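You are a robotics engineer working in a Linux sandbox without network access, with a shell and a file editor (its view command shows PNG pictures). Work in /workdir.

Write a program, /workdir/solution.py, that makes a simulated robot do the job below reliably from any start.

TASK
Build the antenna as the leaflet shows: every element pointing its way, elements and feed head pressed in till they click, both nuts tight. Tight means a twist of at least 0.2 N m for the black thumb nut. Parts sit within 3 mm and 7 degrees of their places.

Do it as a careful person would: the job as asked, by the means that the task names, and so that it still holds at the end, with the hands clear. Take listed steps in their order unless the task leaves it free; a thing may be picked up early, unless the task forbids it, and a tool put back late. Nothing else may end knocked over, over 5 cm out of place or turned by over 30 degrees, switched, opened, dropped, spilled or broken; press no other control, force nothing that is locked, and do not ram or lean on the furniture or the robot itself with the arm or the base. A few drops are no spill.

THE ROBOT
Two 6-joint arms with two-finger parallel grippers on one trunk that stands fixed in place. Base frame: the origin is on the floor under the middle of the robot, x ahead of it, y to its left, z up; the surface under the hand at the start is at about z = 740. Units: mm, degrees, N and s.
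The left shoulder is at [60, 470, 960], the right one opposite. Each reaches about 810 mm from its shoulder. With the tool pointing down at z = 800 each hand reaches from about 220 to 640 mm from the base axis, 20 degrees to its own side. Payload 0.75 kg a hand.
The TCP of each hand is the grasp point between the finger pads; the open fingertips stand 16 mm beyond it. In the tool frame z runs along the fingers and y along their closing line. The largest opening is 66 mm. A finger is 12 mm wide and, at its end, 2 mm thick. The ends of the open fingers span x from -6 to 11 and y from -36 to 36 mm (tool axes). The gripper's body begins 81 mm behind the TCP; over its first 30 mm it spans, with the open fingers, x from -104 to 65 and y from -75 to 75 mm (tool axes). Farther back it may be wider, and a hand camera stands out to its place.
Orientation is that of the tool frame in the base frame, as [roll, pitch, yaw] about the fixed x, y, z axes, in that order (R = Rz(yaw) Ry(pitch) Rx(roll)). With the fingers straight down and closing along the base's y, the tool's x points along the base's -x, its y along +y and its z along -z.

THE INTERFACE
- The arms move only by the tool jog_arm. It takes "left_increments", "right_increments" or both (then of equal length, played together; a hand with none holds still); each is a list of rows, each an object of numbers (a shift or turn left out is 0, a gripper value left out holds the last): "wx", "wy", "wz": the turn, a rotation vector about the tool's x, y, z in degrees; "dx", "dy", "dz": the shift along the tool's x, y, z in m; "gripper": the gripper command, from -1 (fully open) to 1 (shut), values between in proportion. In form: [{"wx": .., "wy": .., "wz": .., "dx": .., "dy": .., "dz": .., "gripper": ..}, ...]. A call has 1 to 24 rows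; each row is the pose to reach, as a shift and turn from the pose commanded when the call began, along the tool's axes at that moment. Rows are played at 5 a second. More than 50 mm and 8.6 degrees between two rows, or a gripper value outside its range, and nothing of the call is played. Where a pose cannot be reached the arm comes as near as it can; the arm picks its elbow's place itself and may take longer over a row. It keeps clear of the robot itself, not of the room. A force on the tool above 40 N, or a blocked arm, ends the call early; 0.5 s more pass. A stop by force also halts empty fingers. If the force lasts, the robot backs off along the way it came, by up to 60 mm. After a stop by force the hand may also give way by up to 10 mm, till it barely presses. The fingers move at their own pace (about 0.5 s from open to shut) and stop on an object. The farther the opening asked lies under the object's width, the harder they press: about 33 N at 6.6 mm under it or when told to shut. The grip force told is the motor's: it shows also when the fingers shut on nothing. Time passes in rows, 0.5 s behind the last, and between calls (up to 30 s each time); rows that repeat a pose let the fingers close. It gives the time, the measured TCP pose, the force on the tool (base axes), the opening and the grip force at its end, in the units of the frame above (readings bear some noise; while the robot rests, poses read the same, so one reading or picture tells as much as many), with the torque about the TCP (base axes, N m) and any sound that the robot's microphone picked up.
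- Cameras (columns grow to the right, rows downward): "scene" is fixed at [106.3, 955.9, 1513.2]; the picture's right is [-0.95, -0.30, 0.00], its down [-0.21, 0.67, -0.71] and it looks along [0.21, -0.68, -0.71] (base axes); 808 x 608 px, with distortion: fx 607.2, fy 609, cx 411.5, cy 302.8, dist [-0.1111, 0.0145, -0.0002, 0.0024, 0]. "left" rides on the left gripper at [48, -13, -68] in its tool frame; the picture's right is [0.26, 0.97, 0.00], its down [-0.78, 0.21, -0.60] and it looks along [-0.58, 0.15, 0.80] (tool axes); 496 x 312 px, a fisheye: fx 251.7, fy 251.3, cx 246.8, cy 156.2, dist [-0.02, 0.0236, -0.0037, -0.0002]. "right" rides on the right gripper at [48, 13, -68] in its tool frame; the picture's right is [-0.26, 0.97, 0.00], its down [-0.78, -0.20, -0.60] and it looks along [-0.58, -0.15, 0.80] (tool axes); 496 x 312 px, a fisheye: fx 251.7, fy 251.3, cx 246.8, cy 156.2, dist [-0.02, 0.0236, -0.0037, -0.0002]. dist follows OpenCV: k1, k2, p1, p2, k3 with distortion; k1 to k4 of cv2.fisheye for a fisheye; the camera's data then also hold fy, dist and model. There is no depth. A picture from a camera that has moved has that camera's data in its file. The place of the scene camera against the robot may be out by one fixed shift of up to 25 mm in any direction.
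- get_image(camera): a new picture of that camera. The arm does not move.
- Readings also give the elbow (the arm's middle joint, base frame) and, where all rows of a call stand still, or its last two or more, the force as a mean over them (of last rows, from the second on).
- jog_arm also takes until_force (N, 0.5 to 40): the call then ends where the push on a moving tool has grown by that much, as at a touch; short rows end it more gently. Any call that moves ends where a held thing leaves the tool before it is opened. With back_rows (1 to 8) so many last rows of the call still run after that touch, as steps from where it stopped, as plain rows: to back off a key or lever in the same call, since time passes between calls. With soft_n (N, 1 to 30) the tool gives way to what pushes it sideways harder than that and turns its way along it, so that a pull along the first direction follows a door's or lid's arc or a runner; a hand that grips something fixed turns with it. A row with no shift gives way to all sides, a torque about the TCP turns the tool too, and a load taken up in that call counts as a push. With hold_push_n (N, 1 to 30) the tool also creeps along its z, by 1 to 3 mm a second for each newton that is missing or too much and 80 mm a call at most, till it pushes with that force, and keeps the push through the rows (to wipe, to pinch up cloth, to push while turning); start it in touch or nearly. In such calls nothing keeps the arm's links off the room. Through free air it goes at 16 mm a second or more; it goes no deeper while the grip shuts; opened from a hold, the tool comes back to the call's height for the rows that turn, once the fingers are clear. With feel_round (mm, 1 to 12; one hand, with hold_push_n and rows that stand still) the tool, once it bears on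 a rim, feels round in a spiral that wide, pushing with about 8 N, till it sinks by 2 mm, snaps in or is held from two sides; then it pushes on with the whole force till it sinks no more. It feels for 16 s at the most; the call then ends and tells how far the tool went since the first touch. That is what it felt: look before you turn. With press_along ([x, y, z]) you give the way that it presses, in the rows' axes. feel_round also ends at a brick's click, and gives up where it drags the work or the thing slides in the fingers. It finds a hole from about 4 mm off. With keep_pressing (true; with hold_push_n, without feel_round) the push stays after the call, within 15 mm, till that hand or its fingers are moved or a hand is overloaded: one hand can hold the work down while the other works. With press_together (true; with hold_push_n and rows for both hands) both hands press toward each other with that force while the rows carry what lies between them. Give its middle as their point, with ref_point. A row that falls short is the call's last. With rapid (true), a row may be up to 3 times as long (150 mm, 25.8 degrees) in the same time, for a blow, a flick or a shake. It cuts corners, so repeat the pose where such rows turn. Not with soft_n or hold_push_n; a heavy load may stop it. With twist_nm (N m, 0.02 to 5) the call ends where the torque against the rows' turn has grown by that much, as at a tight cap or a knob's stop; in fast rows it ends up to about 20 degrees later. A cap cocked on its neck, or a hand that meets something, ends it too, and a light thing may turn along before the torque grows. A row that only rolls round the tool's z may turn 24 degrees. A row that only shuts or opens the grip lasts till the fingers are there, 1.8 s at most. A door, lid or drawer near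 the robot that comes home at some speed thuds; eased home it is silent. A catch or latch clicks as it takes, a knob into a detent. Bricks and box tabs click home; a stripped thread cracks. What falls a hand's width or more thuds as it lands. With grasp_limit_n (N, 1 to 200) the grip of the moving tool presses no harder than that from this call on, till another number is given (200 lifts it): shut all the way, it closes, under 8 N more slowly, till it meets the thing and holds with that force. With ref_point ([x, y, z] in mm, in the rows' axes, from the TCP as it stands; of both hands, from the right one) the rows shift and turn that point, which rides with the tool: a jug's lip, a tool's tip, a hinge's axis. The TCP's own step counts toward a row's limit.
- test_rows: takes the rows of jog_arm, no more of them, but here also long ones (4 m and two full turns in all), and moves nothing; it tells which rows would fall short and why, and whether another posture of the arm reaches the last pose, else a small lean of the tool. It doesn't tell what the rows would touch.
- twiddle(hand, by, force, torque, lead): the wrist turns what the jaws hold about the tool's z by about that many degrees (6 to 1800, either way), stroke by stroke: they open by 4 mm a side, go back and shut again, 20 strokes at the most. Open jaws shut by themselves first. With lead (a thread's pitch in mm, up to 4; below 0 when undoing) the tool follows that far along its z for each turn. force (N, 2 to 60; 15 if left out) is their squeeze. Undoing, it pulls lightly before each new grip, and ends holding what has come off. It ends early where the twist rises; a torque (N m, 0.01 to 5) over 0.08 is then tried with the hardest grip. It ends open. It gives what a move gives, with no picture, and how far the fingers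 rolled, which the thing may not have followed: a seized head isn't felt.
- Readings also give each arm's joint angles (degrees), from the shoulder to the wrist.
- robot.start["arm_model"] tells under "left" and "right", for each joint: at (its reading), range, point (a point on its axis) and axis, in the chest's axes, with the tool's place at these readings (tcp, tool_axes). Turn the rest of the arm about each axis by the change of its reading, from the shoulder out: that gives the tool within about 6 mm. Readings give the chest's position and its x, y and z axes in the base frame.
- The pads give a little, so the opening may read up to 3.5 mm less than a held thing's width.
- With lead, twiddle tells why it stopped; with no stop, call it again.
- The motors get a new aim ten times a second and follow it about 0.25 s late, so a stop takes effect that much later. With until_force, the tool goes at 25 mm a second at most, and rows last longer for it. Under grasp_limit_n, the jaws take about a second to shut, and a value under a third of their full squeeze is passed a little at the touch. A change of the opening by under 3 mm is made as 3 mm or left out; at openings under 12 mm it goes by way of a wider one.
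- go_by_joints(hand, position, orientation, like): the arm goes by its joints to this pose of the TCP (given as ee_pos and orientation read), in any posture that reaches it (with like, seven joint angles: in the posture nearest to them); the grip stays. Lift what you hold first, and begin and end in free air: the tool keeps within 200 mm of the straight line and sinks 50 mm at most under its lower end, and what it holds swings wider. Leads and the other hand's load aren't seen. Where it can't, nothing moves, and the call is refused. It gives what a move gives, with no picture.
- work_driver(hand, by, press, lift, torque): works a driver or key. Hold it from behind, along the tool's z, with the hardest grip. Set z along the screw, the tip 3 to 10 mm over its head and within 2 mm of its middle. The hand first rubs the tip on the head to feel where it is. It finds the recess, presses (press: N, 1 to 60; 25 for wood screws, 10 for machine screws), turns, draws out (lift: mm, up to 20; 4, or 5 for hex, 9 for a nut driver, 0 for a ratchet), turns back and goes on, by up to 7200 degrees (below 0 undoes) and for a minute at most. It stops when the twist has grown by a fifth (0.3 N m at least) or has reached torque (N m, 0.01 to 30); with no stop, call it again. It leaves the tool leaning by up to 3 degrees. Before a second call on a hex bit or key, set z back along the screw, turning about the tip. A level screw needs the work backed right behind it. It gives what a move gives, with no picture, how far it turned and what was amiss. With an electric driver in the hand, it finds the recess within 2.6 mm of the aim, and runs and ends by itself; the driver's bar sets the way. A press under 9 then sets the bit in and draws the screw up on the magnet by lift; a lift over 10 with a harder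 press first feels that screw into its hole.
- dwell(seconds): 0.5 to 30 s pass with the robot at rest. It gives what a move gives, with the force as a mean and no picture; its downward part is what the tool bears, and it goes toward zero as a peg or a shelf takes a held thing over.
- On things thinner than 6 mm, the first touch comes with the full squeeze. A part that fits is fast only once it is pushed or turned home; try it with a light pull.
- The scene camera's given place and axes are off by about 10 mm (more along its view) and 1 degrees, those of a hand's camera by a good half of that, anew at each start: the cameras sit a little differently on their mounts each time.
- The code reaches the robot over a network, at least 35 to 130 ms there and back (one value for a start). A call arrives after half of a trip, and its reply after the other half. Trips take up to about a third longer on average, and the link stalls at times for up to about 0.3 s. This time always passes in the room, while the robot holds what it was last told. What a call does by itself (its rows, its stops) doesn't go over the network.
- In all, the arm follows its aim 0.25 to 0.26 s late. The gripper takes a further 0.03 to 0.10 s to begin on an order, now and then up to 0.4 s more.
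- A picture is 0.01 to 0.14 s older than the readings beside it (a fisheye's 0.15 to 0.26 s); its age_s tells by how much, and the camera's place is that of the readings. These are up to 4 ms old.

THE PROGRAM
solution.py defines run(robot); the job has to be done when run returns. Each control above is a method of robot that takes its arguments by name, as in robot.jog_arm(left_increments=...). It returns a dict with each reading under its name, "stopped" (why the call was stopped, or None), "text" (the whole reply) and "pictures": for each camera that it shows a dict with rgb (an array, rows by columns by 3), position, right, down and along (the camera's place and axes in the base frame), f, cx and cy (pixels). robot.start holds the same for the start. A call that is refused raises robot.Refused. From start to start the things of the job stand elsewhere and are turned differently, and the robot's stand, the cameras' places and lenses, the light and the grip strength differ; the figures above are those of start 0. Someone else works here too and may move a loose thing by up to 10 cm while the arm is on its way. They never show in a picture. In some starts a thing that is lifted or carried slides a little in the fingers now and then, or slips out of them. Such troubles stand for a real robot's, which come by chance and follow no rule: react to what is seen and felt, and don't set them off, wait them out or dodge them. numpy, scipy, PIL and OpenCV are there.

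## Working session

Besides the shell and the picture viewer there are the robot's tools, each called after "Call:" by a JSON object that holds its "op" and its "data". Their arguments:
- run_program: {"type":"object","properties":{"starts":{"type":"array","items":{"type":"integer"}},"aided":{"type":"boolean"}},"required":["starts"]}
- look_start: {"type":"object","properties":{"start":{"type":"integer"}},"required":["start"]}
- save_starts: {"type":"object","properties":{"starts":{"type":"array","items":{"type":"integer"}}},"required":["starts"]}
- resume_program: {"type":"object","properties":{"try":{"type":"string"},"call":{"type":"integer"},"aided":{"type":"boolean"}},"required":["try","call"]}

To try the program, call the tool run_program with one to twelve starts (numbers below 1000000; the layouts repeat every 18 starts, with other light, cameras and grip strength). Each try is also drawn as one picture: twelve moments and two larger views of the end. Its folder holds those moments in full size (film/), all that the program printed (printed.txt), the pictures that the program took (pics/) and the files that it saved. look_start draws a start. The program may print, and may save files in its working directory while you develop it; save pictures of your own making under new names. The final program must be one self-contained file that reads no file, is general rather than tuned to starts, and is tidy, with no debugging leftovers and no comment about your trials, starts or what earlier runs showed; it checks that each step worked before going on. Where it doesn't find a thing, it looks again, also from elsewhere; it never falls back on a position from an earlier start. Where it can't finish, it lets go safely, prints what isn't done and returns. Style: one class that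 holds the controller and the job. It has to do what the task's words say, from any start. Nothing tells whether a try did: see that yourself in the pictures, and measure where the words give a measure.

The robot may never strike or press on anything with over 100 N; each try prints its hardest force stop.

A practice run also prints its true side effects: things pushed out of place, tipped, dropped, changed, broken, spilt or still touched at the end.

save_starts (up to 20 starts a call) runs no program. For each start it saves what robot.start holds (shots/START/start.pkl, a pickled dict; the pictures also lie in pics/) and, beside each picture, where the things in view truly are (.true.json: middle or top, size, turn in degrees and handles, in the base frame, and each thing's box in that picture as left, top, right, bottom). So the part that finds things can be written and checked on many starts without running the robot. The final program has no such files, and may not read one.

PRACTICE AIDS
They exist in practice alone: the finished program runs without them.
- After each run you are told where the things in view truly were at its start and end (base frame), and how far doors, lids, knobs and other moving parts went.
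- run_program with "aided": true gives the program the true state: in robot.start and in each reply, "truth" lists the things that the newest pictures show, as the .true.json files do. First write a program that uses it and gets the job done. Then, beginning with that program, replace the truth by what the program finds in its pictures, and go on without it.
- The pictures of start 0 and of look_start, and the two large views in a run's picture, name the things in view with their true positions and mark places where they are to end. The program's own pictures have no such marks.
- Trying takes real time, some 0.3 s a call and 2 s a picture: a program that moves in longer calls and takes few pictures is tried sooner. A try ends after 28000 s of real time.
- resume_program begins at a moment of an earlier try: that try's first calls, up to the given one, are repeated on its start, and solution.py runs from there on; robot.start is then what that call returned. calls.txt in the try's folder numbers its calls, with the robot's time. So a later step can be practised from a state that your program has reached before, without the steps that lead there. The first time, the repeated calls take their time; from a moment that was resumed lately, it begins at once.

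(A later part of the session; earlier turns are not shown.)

Call:
{"op": "run_program", "data": {"starts": [78,116,99,100,101,102,103,104,105,106,107,115]}}

```text
start 78: the program ran to its end; ended at 3300 s after 1536 calls; force stops 0; side effects: antenna rack b was pushed out of place; picture: runs/040_start78/film.png
truly, at the start (base frame, mm): upper boom middle [239.0, 223.0, 758.0], turned -86.0 degrees; red antenna element middle [363.0, 594.0, 747.0], turned 86.0 degrees; red antenna element middle [622.0, -69.0, 760.0], turned -90.0 degrees; orange antenna element middle [397.0, 205.0, 747.0], turned 92.0 degrees; orange antenna element middle [581.0, 185.0, 747.0], turned -59.0 degrees; yellow antenna element middle [562.0, 372.0, 747.0], turned 40.0 degrees; yellow antenna element middle [341.0, -144.0, 751.0], turned -78.0 degrees; green antenna element middle [335.0, 233.0, 747.0], turned -111.0 degrees; green antenna element middle [407.0, 81.0, 752.0], turned 133.0 degrees; blue antenna element middle [593.0, 492.0, 747.0], turned -95.0 degrees; blue antenna element middle [482.0, 101.0, 752.0], turned 0.0 degrees; purple antenna element middle [276.0, 620.0, 748.0], turned 97.0 degrees; purple antenna element middle [590.0, 30.0, 748.0], turned -113.0 degrees; brass spacer middle [324.0, 381.0, 750.0], turned 89.0 degrees; white spacer middle [306.0, 446.0, 750.0], turned 37.0 degrees; black thumb nut middle [423.0, -97.0, 748.0], turned -23.0 degrees
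truly, at the end (base frame, mm): upper boom middle [450.0, 190.0, 840.0], turned -90.0 degrees; red antenna element middle [520.0, 326.0, 812.0], turned -89.0 degrees; red antenna element middle [379.0, 325.0, 852.0], turned 90.0 degrees; orange antenna element middle [392.0, 267.0, 812.0], turned 91.0 degrees; orange antenna element middle [508.0, 269.0, 852.0], turned -90.0 degrees; yellow antenna element middle [497.0, 217.0, 812.0], turned -90.0 degrees; yellow antenna element middle [402.0, 217.0, 852.0], turned 90.0 degrees; green antenna element middle [489.0, 171.0, 852.0], turned -90.0 degrees; green antenna element middle [411.0, 171.0, 812.0], turned 90.0 degrees; blue antenna element middle [418.0, 129.0, 852.0], turned 90.0 degrees; blue antenna element middle [481.0, 129.0, 812.0], turned -89.0 degrees; purple antenna element middle [475.0, 89.0, 852.0], turned -90.0 degrees; purple antenna element middle [424.0, 89.0, 812.0], turned 90.0 degrees; brass spacer middle [450.0, 364.0, 820.0], turned 32.0 degrees; white spacer middle [450.0, 52.0, 820.0], turned 82.0 degrees; black thumb nut middle [450.0, 364.0, 858.0], turned -89.0 degrees

start 116: the program ran to its end; ended at 3631 s after 1801 calls; force stops 0; side effects: none; picture: runs/040_start116/film.png
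truly, at the start (base frame, mm): upper boom middle [300.0, 120.0, 758.0], turned -90.0 degrees; red antenna element middle [431.0, 576.0, 747.0], turned -6.0 degrees; red antenna element middle [586.0, -125.0, 760.0], turned -90.0 degrees; orange antenna element middle [382.0, 127.0, 747.0], turned -88.0 degrees; orange antenna element middle [381.0, -311.0, 747.0], turned -95.0 degrees; yellow antenna element middle [385.0, 245.0, 747.0], turned -124.0 degrees; yellow antenna element middle [521.0, -310.0, 747.0], turned -46.0 degrees; green antenna element middle [570.0, 626.0, 747.0], turned 48.0 degrees; green antenna element middle [609.0, 144.0, 747.0], turned 46.0 degrees; blue antenna element middle [407.0, 436.0, 747.0], turned 57.0 degrees; blue antenna element middle [551.0, 19.0, 752.0], turned 44.0 degrees; purple antenna element middle [608.0, 250.0, 748.0], turned 133.0 degrees; purple antenna element middle [657.0, -263.0, 748.0], turned 52.0 degrees; brass spacer middle [344.0, 342.0, 750.0], turned -19.0 degrees; white spacer middle [446.0, 75.0, 750.0], turned 130.0 degrees; black thumb nut middle [638.0, -72.0, 748.0], turned -29.0 degrees
truly, at the end (base frame, mm): upper boom middle [500.0, 140.0, 840.0], turned -90.0 degrees; red antenna element middle [571.0, 275.0, 812.0], turned -90.0 degrees; red antenna element middle [430.0, 275.0, 852.0], turned 90.0 degrees; orange antenna element middle [442.0, 218.0, 812.0], turned 90.0 degrees; orange antenna element middle [558.0, 219.0, 852.0], turned -89.0 degrees; yellow antenna element middle [548.0, 167.0, 812.0], turned -90.0 degrees; yellow antenna element middle [453.0, 167.0, 852.0], turned 90.0 degrees; green antenna element middle [539.0, 121.0, 852.0], turned -90.0 degrees; blue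 antenna element middle [469.0, 79.0, 852.0], turned 90.0 degrees; blue antenna element middle [532.0, 79.0, 812.0], turned -90.0 degrees; purple antenna element middle [474.0, 39.0, 812.0], turned 90.0 degrees; purple antenna element middle [526.0, 38.0, 852.0], turned -91.0 degrees; brass spacer middle [500.0, 314.0, 820.0], turned -28.0 degrees; white spacer middle [500.0, 2.0, 820.0], turned -77.0 degrees; black thumb nut middle [500.0, 2.0, 858.0], turned 29.0 degrees; black thumb nut middle [500.0, 314.0, 858.0], turned 41.0 degrees

start 99: the program ran to its end; ended at 1327 s after 676 calls; force stops 0; side effects: none; picture: runs/040_start99/film.png
truly, at the start (base frame, mm): upper boom middle [264.0, 294.0, 758.0], turned -92.0 degrees; red antenna element middle [586.0, 722.0, 747.0], turned 48.0 degrees; red antenna element middle [559.0, 15.0, 760.0], turned -91.0 degrees; orange antenna element middle [421.0, 796.0, 747.0], turned -166.0 degrees; orange antenna element middle [390.0, 18.0, 761.0], turned 89.0 degrees; yellow antenna element middle [364.0, 474.0, 747.0], turned -153.0 degrees; yellow antenna element middle [565.0, -103.0, 747.0], turned 86.0 degrees; green antenna element middle [541.0, 478.0, 747.0], turned 141.0 degrees; green antenna element middle [542.0, 103.0, 747.0], turned 141.0 degrees; blue antenna element middle [559.0, 269.0, 747.0], turned -154.0 degrees; blue antenna element middle [401.0, 258.0, 751.0], turned -142.0 degrees; purple antenna element middle [324.0, 718.0, 748.0], turned 96.0 degrees; purple antenna element middle [384.0, -118.0, 748.0], turned -78.0 degrees; brass spacer middle [314.0, 572.0, 750.0], turned 146.0 degrees; white spacer middle [361.0, 332.0, 750.0], turned 177.0 degrees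; black thumb nut middle [258.0, -48.0, 756.0], turned -177.0 degrees
truly, at the end (base frame, mm): upper boom middle [260.0, 256.0, 758.0], turned -92.0 degrees; red antenna element middle [520.0, 425.0, 812.0], turned -90.0 degrees; red antenna element middle [559.0, 15.0, 760.0], turned -91.0 degrees; orange antenna element middle [392.0, 368.0, 812.0], turned 90.0 degrees; orange antenna element middle [390.0, 18.0, 761.0], turned 89.0 degrees; yellow antenna element middle [498.0, 317.0, 812.0], turned -90.0 degrees; yellow antenna element middle [565.0, -103.0, 747.0], turned 86.0 degrees; green antenna element middle [541.0, 478.0, 747.0], turned 141.0 degrees; green antenna element middle [411.0, 271.0, 812.0], turned 90.0 degrees; blue antenna element middle [553.0, 570.0, 747.0], turned 135.0 degrees; purple antenna element middle [384.0, -118.0, 748.0], turned -78.0 degrees; brass spacer middle [450.0, 464.0, 820.0], turned 150.0 degrees; black thumb nut middle [258.0, -48.0, 756.0], turned -177.0 degrees; black thumb nut middle [348.0, 69.0, 748.0], turned -139.0 degrees; feed head middle [359.0, 216.0, 751.0], turned 10.0 degrees; spacer board middle [255.0, 600.0, 750.0], turned -90.0 degrees

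start 100: the program ran to its end; ended at 2873 s after 1437 calls; force stops 0; side effects: none; picture: runs/040_start100/film.png
truly, at the start (base frame, mm): upper boom middle [271.0, 294.0, 756.0], turned 99.0 degrees; red antenna element middle [475.0, 816.0, 747.0], turned -171.0 degrees; red antenna element middle [570.0, 157.0, 747.0], turned 90.0 degrees; orange antenna element middle [695.0, 755.0, 747.0], turned 79.0 degrees; orange antenna element middle [613.0, 322.0, 747.0], turned 173.0 degrees; yellow antenna element middle [488.0, 559.0, 747.0], turned 7.0 degrees; yellow antenna element middle [610.0, 4.0, 747.0], turned 4.0 degrees; green antenna element middle [408.0, 432.0, 747.0], turned -54.0 degrees; green antenna element middle [402.0, -124.0, 747.0], turned -142.0 degrees; blue antenna element middle [610.0, 587.0, 747.0], turned -157.0 degrees; blue antenna element middle [291.0, -98.0, 747.0], turned -169.0 degrees; purple antenna element middle [617.0, 464.0, 748.0], turned -36.0 degrees; purple antenna element middle [406.0, 118.0, 748.0], turned 4.0 degrees; brass spacer middle [375.0, 693.0, 750.0], turned -179.0 degrees; white spacer middle [344.0, 332.0, 750.0], turned 74.0 degrees; black thumb nut middle [446.0, 317.0, 748.0], turned 15.0 degrees
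truly, at the end (base frame, mm): upper boom middle [500.0, 340.0, 840.0], turned -90.0 degrees; red antenna element middle [430.0, 475.0, 852.0], turned 90.0 degrees; red antenna element middle [570.0, 476.0, 812.0], turned -89.0 degrees; orange antenna element middle [558.0, 418.0, 852.0], turned -90.0 degrees; orange antenna element middle [442.0, 418.0, 812.0], turned 90.0 degrees; yellow antenna element middle [453.0, 366.0, 852.0], turned 91.0 degrees; yellow antenna element middle [547.0, 366.0, 812.0], turned -91.0 degrees; green antenna element middle [461.0, 321.0, 812.0], turned 90.0 degrees; green antenna element middle [539.0, 321.0, 852.0], turned -90.0 degrees; blue antenna element middle [469.0, 278.0, 852.0], turned 91.0 degrees; blue antenna element middle [532.0, 279.0, 812.0], turned -90.0 degrees; purple antenna element middle [474.0, 239.0, 812.0], turned 90.0 degrees; purple antenna element middle [526.0, 239.0, 852.0], turned -90.0 degrees; brass spacer middle [500.0, 514.0, 820.0], turned -46.0 degrees; white spacer middle [500.0, 202.0, 820.0], turned 77.0 degrees; black thumb nut middle [500.0, 202.0, 858.0], turned 93.0 degrees

start 101: the program ran to its end; ended at 2593 s after 1369 calls; force stops 0; side effects: none; picture: runs/040_start101/film.png
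truly, at the start (base frame, mm): upper boom middle [244.0, 66.0, 758.0], turned -86.0 degrees; red antenna element middle [535.0, 490.0, 760.0], turned -92.0 degrees; red antenna element middle [390.0, 116.0, 747.0], turned 75.0 degrees; orange antenna element middle [571.0, 152.0, 747.0], turned -133.0 degrees; orange antenna element middle [354.0, -259.0, 747.0], turned -83.0 degrees; yellow antenna element middle [332.0, 203.0, 747.0], turned 52.0 degrees; yellow antenna element middle [516.0, -14.0, 751.0], turned -51.0 degrees; green antenna element middle [424.0, 590.0, 747.0], turned 9.0 degrees; green antenna element middle [645.0, -140.0, 747.0], turned 160.0 degrees; blue antenna element middle [579.0, 324.0, 747.0], turned 115.0 degrees; blue antenna element middle [230.0, -208.0, 752.0], turned 31.0 degrees; purple antenna element middle [482.0, 311.0, 748.0], turned 175.0 degrees; purple antenna element middle [547.0, -237.0, 748.0], turned -24.0 degrees; brass spacer middle [403.0, 295.0, 750.0], turned 31.0 degrees; white spacer middle [512.0, 583.0, 750.0], turned 3.0 degrees; black thumb nut middle [551.0, -331.0, 748.0], turned 16.0 degrees
truly, at the end (base frame, mm): upper boom middle [450.0, 90.0, 840.0], turned -90.0 degrees; red antenna element middle [380.0, 225.0, 852.0], turned 90.0 degrees; red antenna element middle [521.0, 225.0, 812.0], turned -90.0 degrees; orange antenna element middle [392.0, 168.0, 812.0], turned 90.0 degrees; orange antenna element middle [508.0, 167.0, 852.0], turned -91.0 degrees; yellow antenna element middle [403.0, 116.0, 852.0], turned 91.0 degrees; yellow antenna element middle [497.0, 117.0, 812.0], turned -90.0 degrees; green antenna element middle [411.0, 72.0, 812.0], turned 89.0 degrees; green antenna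 element middle [489.0, 71.0, 852.0], turned -89.0 degrees; blue antenna element middle [419.0, 29.0, 852.0], turned 90.0 degrees; blue antenna element middle [481.0, 29.0, 812.0], turned -89.0 degrees; purple antenna element middle [425.0, -11.0, 812.0], turned 90.0 degrees; purple antenna element middle [475.0, -12.0, 852.0], turned -91.0 degrees; brass spacer middle [450.0, 264.0, 820.0], turned 95.0 degrees; white spacer middle [450.0, -48.0, 820.0], turned 0.0 degrees; black thumb nut middle [450.0, -48.0, 858.0], turned 107.0 degrees

start 102: the program ran to its end; ended at 2575 s after 1260 calls; force stops 0; side effects: none; picture: runs/040_start102/film.png
truly, at the start (base frame, mm): upper boom middle [252.0, 279.0, 758.0], turned -90.0 degrees; red antenna element middle [558.0, 624.0, 747.0], turned 41.0 degrees; red antenna element middle [427.0, 275.0, 750.0], turned -67.0 degrees; orange antenna element middle [455.0, 791.0, 747.0], turned 60.0 degrees; orange antenna element middle [490.0, 86.0, 761.0], turned 92.0 degrees; yellow antenna element middle [407.0, 521.0, 747.0], turned -178.0 degrees; yellow antenna element middle [407.0, 178.0, 752.0], turned 122.0 degrees; green antenna element middle [541.0, 366.0, 747.0], turned -12.0 degrees; green antenna element middle [289.0, -130.0, 747.0], turned 71.0 degrees; blue antenna element middle [546.0, 469.0, 747.0], turned -34.0 degrees; blue antenna element middle [577.0, 178.0, 747.0], turned -95.0 degrees; purple antenna element middle [334.0, 630.0, 748.0], turned -61.0 degrees; purple antenna element middle [330.0, 6.0, 748.0], turned 68.0 degrees; brass spacer middle [288.0, 713.0, 750.0], turned 58.0 degrees; white spacer middle [211.0, 415.0, 750.0], turned 100.0 degrees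; black thumb nut middle [656.0, -87.0, 748.0], turned -142.0 degrees
truly, at the end (base frame, mm): upper boom middle [450.0, 290.0, 840.0], turned -90.0 degrees; red antenna element middle [521.0, 425.0, 811.0], turned -90.0 degrees; red antenna element middle [379.0, 425.0, 852.0], turned 90.0 degrees; orange antenna element middle [508.0, 368.0, 852.0], turned -90.0 degrees; orange antenna element middle [392.0, 368.0, 812.0], turned 90.0 degrees; yellow antenna element middle [402.0, 317.0, 852.0], turned 90.0 degrees; yellow antenna element middle [497.0, 318.0, 812.0], turned -89.0 degrees; green antenna element middle [411.0, 271.0, 812.0], turned 90.0 degrees; green antenna element middle [489.0, 271.0, 852.0], turned -90.0 degrees; blue antenna element middle [418.0, 229.0, 852.0], turned 90.0 degrees; purple antenna element middle [424.0, 189.0, 812.0], turned 90.0 degrees; purple antenna element middle [475.0, 189.0, 852.0], turned -90.0 degrees; brass spacer middle [450.0, 464.0, 820.0], turned 67.0 degrees; black thumb nut middle [450.0, 464.0, 858.0], turned -53.0 degrees; black thumb nut middle [450.0, 152.0, 858.0], turned 36.0 degrees; feed head middle [450.0, 113.0, 856.0], turned 0.0 degrees

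start 103: the program ran to its end; ended at 4325 s after 1973 calls; force stops 1, the hardest at 40 N; side effects: none; picture: runs/040_start103/film.png
truly, at the start (base frame, mm): upper boom middle [319.0, 347.0, 758.0], turned -91.0 degrees; red antenna element middle [544.0, 471.0, 747.0], turned -68.0 degrees; red antenna element middle [623.0, 73.0, 760.0], turned -102.0 degrees; orange antenna element middle [596.0, 644.0, 747.0], turned 82.0 degrees; orange antenna element middle [624.0, -89.0, 747.0], turned 175.0 degrees; yellow antenna element middle [414.0, 420.0, 747.0], turned -109.0 degrees; yellow antenna element middle [579.0, -20.0, 761.0], turned -102.0 degrees; green antenna element middle [283.0, 778.0, 747.0], turned 105.0 degrees; green antenna element middle [600.0, 211.0, 747.0], turned 160.0 degrees; blue antenna element middle [402.0, 543.0, 747.0], turned 33.0 degrees; blue antenna element middle [575.0, 319.0, 747.0], turned 86.0 degrees; purple antenna element middle [378.0, 776.0, 748.0], turned -37.0 degrees; purple antenna element middle [567.0, 157.0, 748.0], turned 178.0 degrees; brass spacer middle [400.0, 630.0, 750.0], turned 104.0 degrees; white spacer middle [244.0, 356.0, 750.0], turned -178.0 degrees; black thumb nut middle [339.0, 96.0, 749.0], turned -150.0 degrees
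truly, at the end (base frame, mm): upper boom middle [500.0, 340.0, 840.0], turned -90.0 degrees; red antenna element middle [571.0, 475.0, 812.0], turned -90.0 degrees; red antenna element middle [429.0, 475.0, 852.0], turned 90.0 degrees; orange antenna element middle [442.0, 418.0, 812.0], turned 90.0 degrees; orange antenna element middle [558.0, 418.0, 852.0], turned -90.0 degrees; yellow antenna element middle [548.0, 367.0, 812.0], turned -90.0 degrees; yellow antenna element middle [452.0, 367.0, 852.0], turned 90.0 degrees; green antenna element middle [539.0, 321.0, 852.0], turned -90.0 degrees; green antenna element middle [461.0, 321.0, 812.0], turned 90.0 degrees; blue antenna element middle [468.0, 279.0, 852.0], turned 90.0 degrees; blue antenna element middle [532.0, 279.0, 812.0], turned -90.0 degrees; purple antenna element middle [525.0, 239.0, 852.0], turned -90.0 degrees; purple antenna element middle [475.0, 239.0, 812.0], turned 90.0 degrees; brass spacer middle [500.0, 514.0, 820.0], turned 108.0 degrees; black thumb nut middle [500.0, 514.0, 858.0], turned 144.0 degrees; black thumb nut middle [500.0, 202.0, 858.0], turned 139.0 degrees

start 104: the program ran to its end; ended at 2786 s after 1436 calls; force stops 0; side effects: none; picture: runs/040_start104/film.png
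truly, at the start (base frame, mm): upper boom middle [228.0, 311.0, 758.0], turned -90.0 degrees; red antenna element middle [552.0, 791.0, 747.0], turned 124.0 degrees; red antenna element middle [536.0, 25.0, 760.0], turned -90.0 degrees; orange antenna element middle [584.0, 561.0, 747.0], turned -58.0 degrees; orange antenna element middle [338.0, -182.0, 747.0], turned -168.0 degrees; yellow antenna element middle [436.0, 774.0, 747.0], turned 64.0 degrees; yellow antenna element middle [682.0, -77.0, 747.0], turned 39.0 degrees; green antenna element middle [576.0, 452.0, 747.0], turned 173.0 degrees; green antenna element middle [571.0, 119.0, 747.0], turned 68.0 degrees; blue antenna element middle [403.0, 384.0, 747.0], turned 83.0 degrees; blue antenna element middle [327.0, 232.0, 747.0], turned 73.0 degrees; purple antenna element middle [555.0, 363.0, 748.0], turned -156.0 degrees; purple antenna element middle [360.0, 67.0, 748.0], turned -96.0 degrees; brass spacer middle [349.0, 303.0, 750.0], turned -48.0 degrees; white spacer middle [296.0, 409.0, 750.0], turned -94.0 degrees; black thumb nut middle [588.0, -116.0, 748.0], turned -86.0 degrees
truly, at the end (base frame, mm): upper boom middle [450.0, 290.0, 840.0], turned -90.0 degrees; red antenna element middle [521.0, 425.0, 811.0], turned -90.0 degrees; red antenna element middle [380.0, 425.0, 852.0], turned 90.0 degrees; orange antenna element middle [508.0, 368.0, 852.0], turned -90.0 degrees; orange antenna element middle [392.0, 368.0, 812.0], turned 90.0 degrees; yellow antenna element middle [498.0, 317.0, 812.0], turned -90.0 degrees; yellow antenna element middle [403.0, 317.0, 852.0], turned 90.0 degrees; green antenna element middle [489.0, 271.0, 852.0], turned -90.0 degrees; green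 antenna element middle [411.0, 271.0, 812.0], turned 90.0 degrees; blue antenna element middle [482.0, 229.0, 812.0], turned -90.0 degrees; blue antenna element middle [419.0, 229.0, 852.0], turned 90.0 degrees; purple antenna element middle [425.0, 189.0, 812.0], turned 90.0 degrees; purple antenna element middle [476.0, 189.0, 852.0], turned -90.0 degrees; brass spacer middle [450.0, 464.0, 820.0], turned 113.0 degrees; black thumb nut middle [450.0, 152.0, 858.0], turned -71.0 degrees; black thumb nut middle [450.0, 464.0, 858.0], turned -176.0 degrees

start 105: the program ran to its end; ended at 2460 s after 1227 calls; force stops 0; side effects: none; picture: runs/040_start105/film.png
truly, at the start (base frame, mm): upper boom middle [233.0, 114.0, 758.0], turned 96.0 degrees; red antenna element middle [598.0, 562.0, 747.0], turned 35.0 degrees; red antenna element middle [573.0, -298.0, 747.0], turned -61.0 degrees; orange antenna element middle [318.0, 476.0, 747.0], turned -86.0 degrees; orange antenna element middle [548.0, 88.0, 747.0], turned -146.0 degrees; yellow antenna element middle [375.0, 278.0, 747.0], turned -124.0 degrees; yellow antenna element middle [304.0, -388.0, 747.0], turned -7.0 degrees; green antenna element middle [582.0, 325.0, 747.0], turned -118.0 degrees; green antenna element middle [333.0, -225.0, 747.0], turned -70.0 degrees; blue antenna element middle [420.0, 581.0, 747.0], turned 50.0 degrees; blue antenna element middle [552.0, -56.0, 747.0], turned -49.0 degrees; purple antenna element middle [297.0, 255.0, 748.0], turned 92.0 degrees; purple antenna element middle [665.0, -213.0, 748.0], turned -171.0 degrees; brass spacer middle [527.0, 177.0, 750.0], turned -102.0 degrees; white spacer middle [335.0, 107.0, 750.0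], turned -12.0 degrees; black thumb nut middle [328.0, 158.0, 748.0], turned 78.0 degrees
truly, at the end (base frame, mm): upper boom middle [450.0, 90.0, 840.0], turned -90.0 degrees; red antenna element middle [520.0, 225.0, 812.0], turned -90.0 degrees; yellow antenna element middle [403.0, 117.0, 852.0], turned 90.0 degrees; green antenna element middle [411.0, 71.0, 812.0], turned 90.0 degrees; blue antenna element middle [481.0, 29.0, 812.0], turned -91.0 degrees; blue antenna element middle [419.0, 29.0, 852.0], turned 90.0 degrees; purple antenna element middle [424.0, -11.0, 812.0], turned 90.0 degrees; purple antenna element middle [476.0, -11.0, 852.0], turned -90.0 degrees; brass spacer middle [450.0, 264.0, 820.0], turned -108.0 degrees; white spacer middle [450.0, -48.0, 820.0], turned -63.0 degrees; black thumb nut middle [450.0, -48.0, 858.0], turned -28.0 degrees; feed head middle [450.0, -87.0, 856.0], turned 89.0 degrees; spacer board middle [255.0, 400.0, 750.0], turned -90.0 degrees; element holder middle [445.0, 425.0, 751.0], turned -90.0 degrees; nut board middle [255.0, -215.0, 744.0], turned -90.0 degrees; element holder middle [445.0, -225.0, 751.0], turned -90.0 degrees

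start 106: the program ran to its end; ended at 2688 s after 1350 calls; force stops 0; side effects: none; picture: runs/040_start106/film.png
truly, at the start (base frame, mm): upper boom middle [257.0, 276.0, 750.0], turned -86.0 degrees; red antenna element middle [722.0, 641.0, 747.0], turned 17.0 degrees; red antenna element middle [366.0, 279.0, 749.0], turned 150.0 degrees; orange antenna element middle [439.0, 470.0, 747.0], turned -122.0 degrees; orange antenna element middle [626.0, 284.0, 747.0], turned -83.0 degrees; yellow antenna element middle [630.0, 481.0, 747.0], turned 92.0 degrees; yellow antenna element middle [607.0, 9.0, 747.0], turned 49.0 degrees; green antenna element middle [408.0, 774.0, 747.0], turned 75.0 degrees; green antenna element middle [411.0, -70.0, 747.0], turned 84.0 degrees; blue antenna element middle [591.0, 769.0, 747.0], turned -133.0 degrees; blue antenna element middle [440.0, 55.0, 747.0], turned 30.0 degrees; purple antenna element middle [331.0, 718.0, 748.0], turned 113.0 degrees; purple antenna element middle [345.0, -168.0, 748.0], turned 10.0 degrees; brass spacer middle [556.0, 473.0, 750.0], turned -48.0 degrees; white spacer middle [324.0, 403.0, 758.0], turned -12.0 degrees; black thumb nut middle [624.0, 170.0, 748.0], turned -135.0 degrees
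truly, at the end (base frame, mm): upper boom middle [500.0, 290.0, 840.0], turned -90.0 degrees; red antenna element middle [430.0, 424.0, 852.0], turned 90.0 degrees; red antenna element middle [570.0, 426.0, 812.0], turned -89.0 degrees; orange antenna element middle [442.0, 368.0, 812.0], turned 90.0 degrees; orange antenna element middle [558.0, 368.0, 852.0], turned -90.0 degrees; yellow antenna element middle [547.0, 317.0, 812.0], turned -90.0 degrees; yellow antenna element middle [453.0, 317.0, 852.0], turned 90.0 degrees; green antenna element middle [461.0, 271.0, 812.0], turned 90.0 degrees; green antenna element middle [539.0, 271.0, 852.0], turned -90.0 degrees; blue antenna element middle [469.0, 229.0, 852.0], turned 90.0 degrees; blue antenna element middle [532.0, 229.0, 812.0], turned -90.0 degrees; purple antenna element middle [475.0, 189.0, 812.0], turned 89.0 degrees; purple antenna element middle [526.0, 189.0, 852.0], turned -90.0 degrees; brass spacer middle [500.0, 464.0, 820.0], turned 175.0 degrees; white spacer middle [500.0, 152.0, 820.0], turned 47.0 degrees; black thumb nut middle [500.0, 152.0, 858.0], turned -163.0 degrees

start 107: the program ran to its end; ended at 2492 s after 1255 calls; force stops 0; side effects: none; picture: runs/040_start107/film.png
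truly, at the start (base frame, mm): upper boom middle [269.0, 302.0, 756.0], turned 98.0 degrees; red antenna element middle [413.0, 821.0, 747.0], turned 165.0 degrees; red antenna element middle [601.0, 278.0, 747.0], turned 70.0 degrees; orange antenna element middle [720.0, 711.0, 747.0], turned -6.0 degrees; orange antenna element middle [626.0, 135.0, 747.0], turned -137.0 degrees; yellow antenna element middle [404.0, 538.0, 747.0], turned 162.0 degrees; yellow antenna element middle [515.0, -140.0, 747.0], turned -129.0 degrees; green antenna element middle [436.0, 725.0, 762.0], turned 90.0 degrees; green antenna element middle [381.0, 94.0, 747.0], turned -167.0 degrees; blue antenna element middle [576.0, 597.0, 747.0], turned -115.0 degrees; blue antenna element middle [468.0, 155.0, 747.0], turned 76.0 degrees; purple antenna element middle [410.0, 387.0, 748.0], turned 3.0 degrees; purple antenna element middle [403.0, -97.0, 748.0], turned -39.0 degrees; brass spacer middle [634.0, 524.0, 750.0], turned -153.0 degrees; white spacer middle [301.0, 555.0, 750.0], turned 142.0 degrees; black thumb nut middle [454.0, 311.0, 749.0], turned 78.0 degrees
truly, at the end (base frame, mm): upper boom middle [500.0, 340.0, 840.0], turned -90.0 degrees; red antenna element middle [430.0, 475.0, 852.0], turned 90.0 degrees; red antenna element middle [571.0, 475.0, 812.0], turned -90.0 degrees; orange antenna element middle [558.0, 418.0, 852.0], turned -89.0 degrees; orange antenna element middle [442.0, 418.0, 812.0], turned 90.0 degrees; yellow antenna element middle [548.0, 367.0, 812.0], turned -90.0 degrees; yellow antenna element middle [453.0, 367.0, 852.0], turned 90.0 degrees; green antenna element middle [461.0, 321.0, 812.0], turned 91.0 degrees; green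 antenna element middle [539.0, 321.0, 852.0], turned -90.0 degrees; blue antenna element middle [532.0, 279.0, 812.0], turned -90.0 degrees; blue antenna element middle [469.0, 278.0, 852.0], turned 90.0 degrees; purple antenna element middle [474.0, 239.0, 812.0], turned 90.0 degrees; purple antenna element middle [526.0, 239.0, 852.0], turned -89.0 degrees; brass spacer middle [500.0, 514.0, 820.0], turned -3.0 degrees; black thumb nut middle [500.0, 514.0, 858.0], turned 162.0 degrees; black thumb nut middle [500.0, 202.0, 858.0], turned -79.0 degrees

start 115: the program ran to its end; ended at 2366 s after 1195 calls; force stops 0; side effects: none; picture: runs/040_start115/film.png
truly, at the start (base frame, mm): upper boom middle [230.0, 69.0, 758.0], turned -90.0 degrees; red antenna element middle [536.0, 475.0, 760.0], turned -90.0 degrees; red antenna element middle [520.0, -77.0, 747.0], turned -177.0 degrees; orange antenna element middle [336.0, 251.0, 747.0], turned -48.0 degrees; orange antenna element middle [573.0, 129.0, 747.0], turned 99.0 degrees; yellow antenna element middle [513.0, 425.0, 761.0], turned -90.0 degrees; yellow antenna element middle [356.0, -107.0, 747.0], turned -180.0 degrees; green antenna element middle [546.0, 287.0, 747.0], turned 93.0 degrees; green antenna element middle [478.0, -250.0, 762.0], turned -88.0 degrees; blue antenna element middle [462.0, 564.0, 747.0], turned -14.0 degrees; blue antenna element middle [557.0, -200.0, 747.0], turned -175.0 degrees; purple antenna element middle [362.0, 553.0, 748.0], turned 53.0 degrees; purple antenna element middle [576.0, -141.0, 748.0], turned 3.0 degrees; brass spacer middle [230.0, 415.0, 750.0], turned -76.0 degrees; white spacer middle [327.0, 414.0, 758.0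], turned 115.0 degrees; black thumb nut middle [370.0, 68.0, 748.0], turned -106.0 degrees
truly, at the end (base frame, mm): upper boom middle [450.0, 90.0, 840.0], turned -90.0 degrees; red antenna element middle [380.0, 225.0, 852.0], turned 90.0 degrees; red antenna element middle [521.0, 225.0, 812.0], turned -90.0 degrees; orange antenna element middle [392.0, 168.0, 812.0], turned 90.0 degrees; orange antenna element middle [508.0, 168.0, 852.0], turned -90.0 degrees; yellow antenna element middle [498.0, 117.0, 812.0], turned -90.0 degrees; yellow antenna element middle [403.0, 117.0, 852.0], turned 90.0 degrees; green antenna element middle [411.0, 71.0, 812.0], turned 90.0 degrees; green antenna element middle [489.0, 71.0, 852.0], turned -90.0 degrees; blue antenna element middle [482.0, 29.0, 812.0], turned -90.0 degrees; blue antenna element middle [419.0, 28.0, 852.0], turned 91.0 degrees; purple antenna element middle [424.0, -11.0, 812.0], turned 90.0 degrees; purple antenna element middle [476.0, -11.0, 852.0], turned -90.0 degrees; brass spacer middle [450.0, 264.0, 820.0], turned -112.0 degrees; white spacer middle [450.0, -48.0, 820.0], turned 174.0 degrees; black thumb nut middle [450.0, 264.0, 858.0], turned 2.0 degrees
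```

```bash
cd /workdir/runs; for r in 040_*; do echo "== $r $(grep '^== ck' $r/notes.txt | tail -1)"; grep "^!!" $r/notes.txt | cut -c1-130 | uniq -c; done
```

```text
== 040_start100 == ck 1436 step 17 white feed head t=2868 real=3001 cpu=141 view=168
      1 !! the left arm was stopped: stopped in row 24 (left hand): the held thing left the tool; the commanded pose is now the measured o
      1 !! the purple element slipped out of the left hand
      1 !! the left arm was stopped: stopped in row 6 (left hand): the held thing left the tool; the commanded pose is now the measured on
      1 !! the orange element slipped out of the left hand
      1 !! the left arm was stopped: stopped in row 7 (left hand): the held thing left the tool; the commanded pose is now the measured on
      1 !! the brass spacer slipped out of the left hand
      1 !! the red element did not go into its hole
      1 !! The antenna is built.
== 040_start101 == ck 1368 step 17 white feed head t=2588 real=2864 cpu=177 view=145
      1 !! The antenna is built.
== 040_start102 == ck 1259 step 17 white feed head t=2570 real=2735 cpu=161 view=156
      1 !! the left arm was stopped: stopped in row 8 (left hand): the held thing left the tool; the commanded pose is now the measured on
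      1 !! the green element slipped out of the left hand
      1 !! the left arm finds no free way
      1 !! the left arm was stopped: stopped in row 23 (left hand): the held thing left the tool; the commanded pose is now the measured o
      1 !! the red element slipped out of the left hand
      1 !! The antenna is built.
== 040_start103 == ck 1972 step 17 white feed head t=4320 real=4269 cpu=243 view=274
      1 !! the left arm was stopped: stopped in row 5 (left hand): the held thing left the tool; the commanded pose is now the measured on
      1 !! the red element slipped out of the left hand
      1 !! the left hand missed the red element
      2 !! the orange element has shifted in the left hand
      1 !! the left arm was stopped: stopped in row 2 (left hand): the force on the tool passed its limit at 40 N (the readings are from a
      1 !! the left arm was stopped: stopped in row 7 (left hand): the held thing left the tool; the commanded pose is now the measured on
      1 !! the purple element slipped out of the left hand
      1 !! the purple element did not snap in
      1 !! the purple element has shifted in the left hand
      1 !! the left arm was stopped: stopped in row 6 (left hand): the held thing left the tool; the commanded pose is now the measured on
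      1 !! the yellow element slipped out of the left hand
      1 !! the yellow element cannot be brought to its place
      1 !! the yellow element has shifted in the left hand
      1 !! the purple element did not show in the right hand
      1 !! The antenna is built.
== 040_start104 == ck 1435 step 17 white feed head t=2781 real=2915 cpu=150 view=160
      1 !! the left arm was stopped: stopped in row 5 (left hand): the held thing left the tool; the commanded pose is now the measured on
      1 !! the yellow element slipped out of the left hand
      1 !! the left hand missed the purple element
      1 !! The antenna is built.
== 040_start105 == ck 1226 step 17 white feed head t=2455 real=2649 cpu=130 view=163
      1 !! the orange element cannot be brought to its place
      1 !! the white feed head did not go into its hole
      1 !! The antenna is built.
== 040_start106 == ck 1349 step 17 white feed head t=2683 real=2819 cpu=166 view=160
      1 !! the right arm finds no free way
      1 !! The antenna is built.
== 040_start107 == ck 1254 step 17 white feed head t=2487 real=2647 cpu=126 view=154
      1 !! the brass spacer has shifted in the left hand
      1 !! The antenna is built.
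== 040_start115 == ck 1194 step 17 white feed head t=2361 real=2571 cpu=136 view=145
      1 !! the red element did not go into its hole
      1 !! The antenna is built.
== 040_start116 == ck 1799 step 17 white feed head t=3624 real=3862 cpu=262 view=234
      1 !! the white feed head cannot be brought to its place
      1 !! the left arm was stopped: stopped in row 6 (left hand): the held thing left the tool; the commanded pose is now the measured on
      1 !! the purple element slipped out of the left hand
      6 !! the white feed head did not go into its hole
      1 !! The antenna is built.
== 040_start78 == ck 1534 step 17 white feed head t=3293 real=3571 cpu=275 view=180
      1 !! the right arm was stopped: stopped in row 5 (right hand): the held thing left the tool; the commanded pose is now the measured 
      1 !! the red element slipped out of the right hand
      1 !! the left hand missed the red element
      1 !! the yellow element did not go into its hole
      1 !! The antenna is built.
== 040_start99 == ck 642 step 7 white spacer t=1264 real=1549 cpu=146 view=98
      1 !! the white feed head cannot be brought to its place
      1 !! the left arm was stopped: stopped in row 6 (left hand): the held thing left the tool; the commanded pose is now the measured on
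      1 !! the many upper boom slipped out of the left hand
     11 !! the left arm finds no free way
      1 !! Not done: many upper boom, black nut, black nut, red element, orange element, yellow element, green element, blue element, purp
```

```bash
cd /workdir/runs; grep -v "trace" 040_start99/notes.txt | tail -32 | cut -c1-220; ls 040_start99/ck 040_start99/film; cat 040_start99/printed.txt | tail -5
```

```text
!! the many upper boom slipped out of the left hand
  search many upper boom16 ...
  search many upper boom16 [319.3, 457.4, 759.9, -0.3, -0.0, -3.9]
 #661 route many upper boom16 0.2 l w20 p[0.0, -174.0, -16.0] z[0.0, 0.0, -1.0] y[-1.0, 0.0, 0.0] 
  v103 confirm True [-0.1, 0.4, -0.1, 0.1, 0.0, 0.1] head -0.3 flat 0.94/257 free 0.94 last 0.94/257
  v104 confirm True [0.5, -0.0, 0.1, 0.0, -0.0, -0.1] head -0.1 flat 0.92/578 free 0.91 last 0.93/321
  #670 grip left 19.5 moved [-0.3, -0.1, 0.3, 0.2, 0.0, 0.1]
 #671 route many upper boom16 0.0 l w20 p[-0.0, -174.3, -16.4] z[0.0, 0.0, -1.0] y[-1.0, 0.0, 0.0] 
!! the left arm finds no free way
 #671 route many upper boom16 0.0 l w20 p[-0.0, -174.3, -16.4] z[0.0, 0.0, -1.0] y[-1.0, 0.0, 0.0] 
!! the left arm finds no free way
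 #671 route many upper boom16 0.0 l w20 p[-0.0, -174.3, -16.4] z[0.0, 0.0, -1.0] y[-1.0, 0.0, 0.0] 
!! the left arm finds no free way
 #671 route many upper boom16 0.0 l w20 p[-0.0, -174.3, -16.4] z[0.0, 0.0, -1.0] y[-1.0, 0.0, 0.0] 
!! the left arm finds no free way
 #671 route many upper boom16 0.0 l w20 p[-0.0, -174.3, -16.4] z[0.0, 0.0, -1.0] y[-1.0, 0.0, 0.0] 
!! the left arm finds no free way
 #671 route many upper boom16 0.0 l w20 p[-0.0, -174.3, -16.4] z[0.0, 0.0, -1.0] y[-1.0, 0.0, 0.0] 
!! the left arm finds no free way
 #671 route many upper boom16 0.0 l w20 p[-0.0, -174.3, -16.4] z[0.0, 0.0, -1.0] y[-1.0, 0.0, 0.0] 
!! the left arm finds no free way
 #671 route many upper boom16 0.0 l w20 p[-0.0, -174.3, -16.4] z[0.0, 0.0, -1.0] y[-1.0, 0.0, 0.0] 
!! the left arm finds no free way
 #671 route many upper boom16 0.0 l w20 p[-0.0, -174.3, -16.4] z[0.0, 0.0, -1.0] y[-1.0, 0.0, 0.0] 
!! the left arm finds no free way
 #671 route many upper boom16 0.0 l w20 p[-0.0, -174.3, -16.4] z[0.0, 0.0, -1.0] y[-1.0, 0.0, 0.0] 
!! the left arm finds no free way
 #671 route many upper boom16 0.0 l w20 p[-0.0, -174.3, -16.4] z[0.0, 0.0, -1.0] y[-1.0, 0.0, 0.0] 
!! the left arm finds no free way
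  relocate many upper boom16 [318.4, 459.4, 800.5, 0.0, 0.0, -4.0]
  relocated True [274.5, 429.8, 768.0, 0.0, -0.0, -2.1]
!! Not done: many upper boom, black nut, black nut, red element, orange element, yellow element, green element, blue element, purple element, white feed head
040_start99/ck:
102.pkl
256.pkl
333.pkl
393.pkl
458.pkl
523.pkl
584.pkl
612.pkl
642.pkl

040_start99/film:
00_0s.png
01_42s.png
02_78s.png
03_124s.png
04_201s.png
05_347s.png
06_433s.png
07_592s.png
08_818s.png
09_1012s.png
10_1188s.png
11_1327s.png
```

View /workdir/runs/040_start99/film.png

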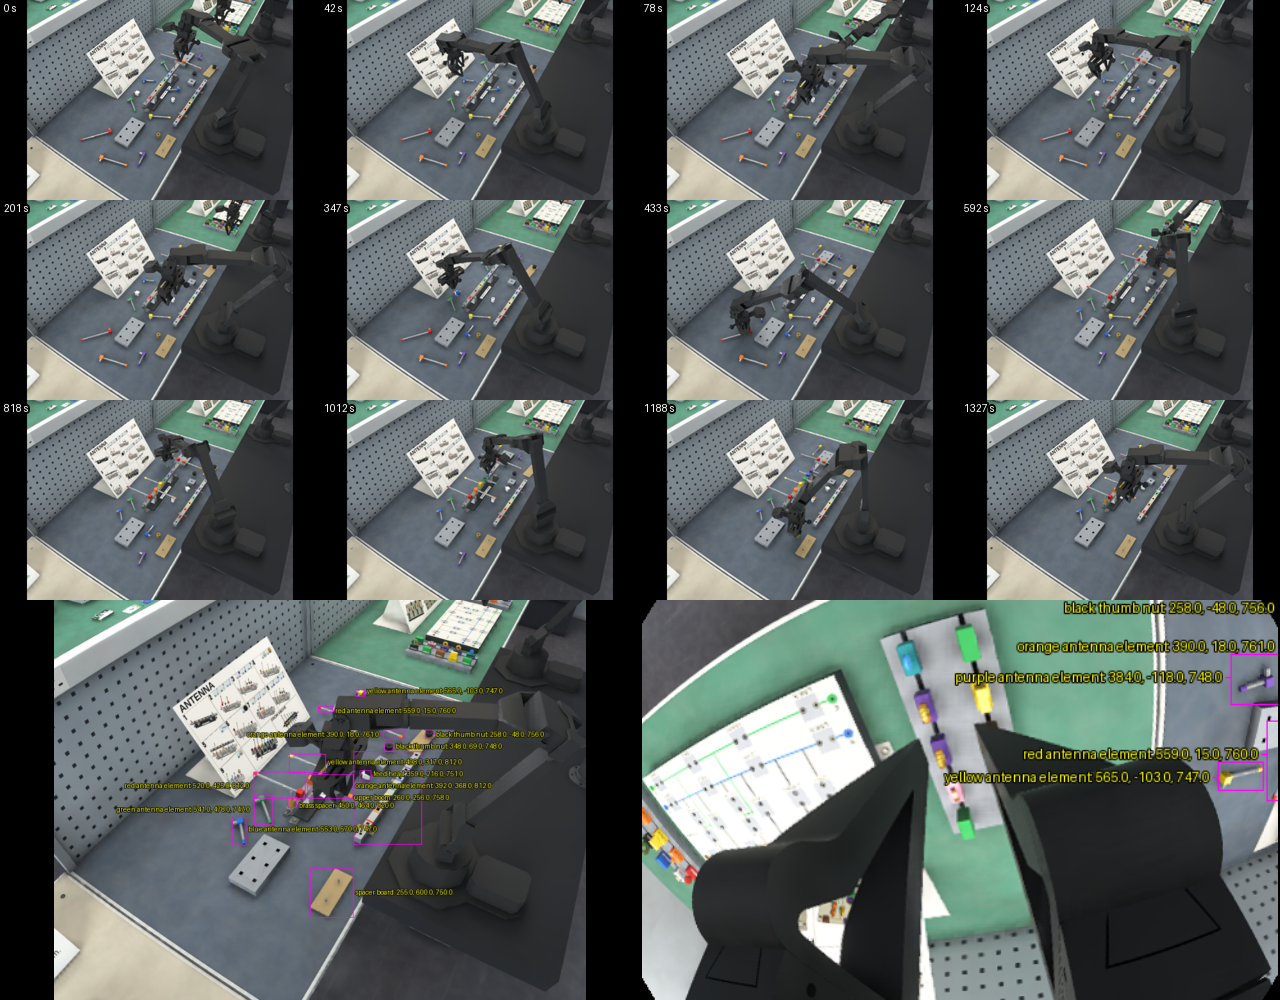

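```bash
cd /workdir/runs; grep -v "trace" 040_start78/notes.txt | grep -n "ck\|!!\|relocat\|search\|lift\|ASKEW\|settle False" | cut -c1-200 | head -70; cat 040_start78/printed.txt | tail -5 | cut -c1-400
```

```text
1:[448.3, 365.9, 810.0, 0.0, 0.0, 0.2] [16, 8] ['rack', 'rack', 'holder', 'tray', 'tray', 'rest'] missing []
2:== ck 104 survey t=206 real=360 cpu=46 view=31
3:  relocate yellow element6 [518.9, 348.5, 750.1, -90.0, 3.2, 39.9]
7:  relocated True [514.2, 532.5, 749.3, -90.0, 2.4, 45.2]
8:  relocate blue element10 [497.2, 130.2, 750.9, -90.0, -3.7, -109.9]
12:  relocated True [369.3, -2.8, 749.4, -90.0, 3.4, -89.8]
13:  relocate purple element12 [604.4, 53.5, 750.9, -90.0, 5.9, -112.6]
18:  relocated True [391.6, 405.8, 749.5, -90.0, 4.1, 157.2]
19:  relocate orange element5 [555.5, 240.2, 750.1, -90.0, 2.5, -58.2]
23:  relocated True [570.0, 362.5, 749.3, -90.0, 2.0, 112.2]
24:  relocate green element8 [353.2, 268.6, 749.9, -90.0, 3.3, -110.8]
28:  relocated True [323.9, 126.6, 749.4, -90.0, 2.8, 90.2]
29:  relocate white feed head19 [537.5, 282.4, 751.3, 90.0, -0.0, 67.8]
33:  relocated True [323.4, 315.6, 751.0, 90.0, 0.0, -67.8]
54:== ck 290 step 0 red element t=675 real=1081 cpu=188 view=52
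75:== ck 346 step 1 orange element t=805 real=1206 cpu=190 view=59
96:== ck 408 step 2 yellow element t=937 real=1338 cpu=193 view=66
101:   lift [-25.   8.  46.]
115:== ck 458 step 3 green element t=1047 real=1441 cpu=197 view=72
126:   settle False 6 [0.4 0.7 0.2] [0.1, 0.1, 0.2]
129:   settle False 9 [ 0.8 -0.1  1.3] [-0.3, -0.3, 0.1]
134:== ck 513 step 4 blue element t=1136 real=1517 cpu=199 view=78
156:== ck 579 step 5 purple element t=1259 real=1639 cpu=203 view=85
169:== ck 616 step 6 brass spacer t=1315 real=1692 cpu=204 view=90
184:== ck 651 step 7 white spacer t=1378 real=1753 cpu=205 view=95
197:== ck 682 step 8 many upper boom t=1436 real=1821 cpu=206 view=100
198: #682 route black nut17 10.0 l w25 p[-0.0, -2.8, -1.3] z[-0.0, -0.71, -0.71] y[1.0, 0.0, -0.0] 
202: #693 route black nut17 2.4 l w25 p[-0.0, -3.5, -1.1] z[-0.0, -0.71, -0.71] y[1.0, 0.0, -0.0] 
214:== ck 811 step 9 black nut t=1739 real=2106 cpu=208 view=106
215: #811 route black nut18 4.5 r w25 p[-0.5, 1.9, -2.0] z[-0.13, 0.48, -0.87] y[1.0, 0.3, 0.0] 
219: #825 route black nut18 1.8 r w25 p[-0.7, 2.7, -2.1] z[-0.13, 0.48, -0.87] y[1.0, 0.3, 0.0] 
224:   settle False 15 [-0.1 -0.5 -1.2] [-0.2, 0.1, 0.1]
229:   settle False 11 [ 1.5 -0.6  0.1] [-0.2, -0.1, 0.3]
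233:== ck 962 step 10 black nut t=2078 real=2384 cpu=210 view=113
239:!! the right arm was stopped: stopped in row 5 (right hand): the held thing left the tool; the commanded pose is now the measured one
240:!! the red element slipped out of the right hand
241:  search red element3 ...
242:  search red element3 [550.2, -69.3, 772.4, -90.0, 7.8, 0.7]
254:   settle False 9 [-0.7  1.3 -1.1] [0.2, 0.4, -0.2]
255:!! the left hand missed the red element
280:== ck 1130 step 11 red element t=2480 real=2773 cpu=246 view=136
294:   settle False 6 [-0.9  0.6 -2.2] [-0.2, 0.6, -0.3]
301:== ck 1195 step 12 orange element t=2607 real=2877 cpu=249 view=143
318:!! the yellow element did not go into its hole
328:== ck 1274 step 13 yellow element t=2767 real=3030 cpu=253 view=153
349:== ck 1338 step 14 green element t=2906 real=3163 cpu=258 view=160
370:== ck 1408 step 15 blue element t=3053 real=3303 cpu=261 view=167
390:== ck 1474 step 16 purple element t=3190 real=3437 cpu=267 view=174
395:   lift [-16. -20.  71.]
408:== ck 1534 step 17 white feed head t=3293 real=3571 cpu=275 view=180
409:!! The antenna is built.
```

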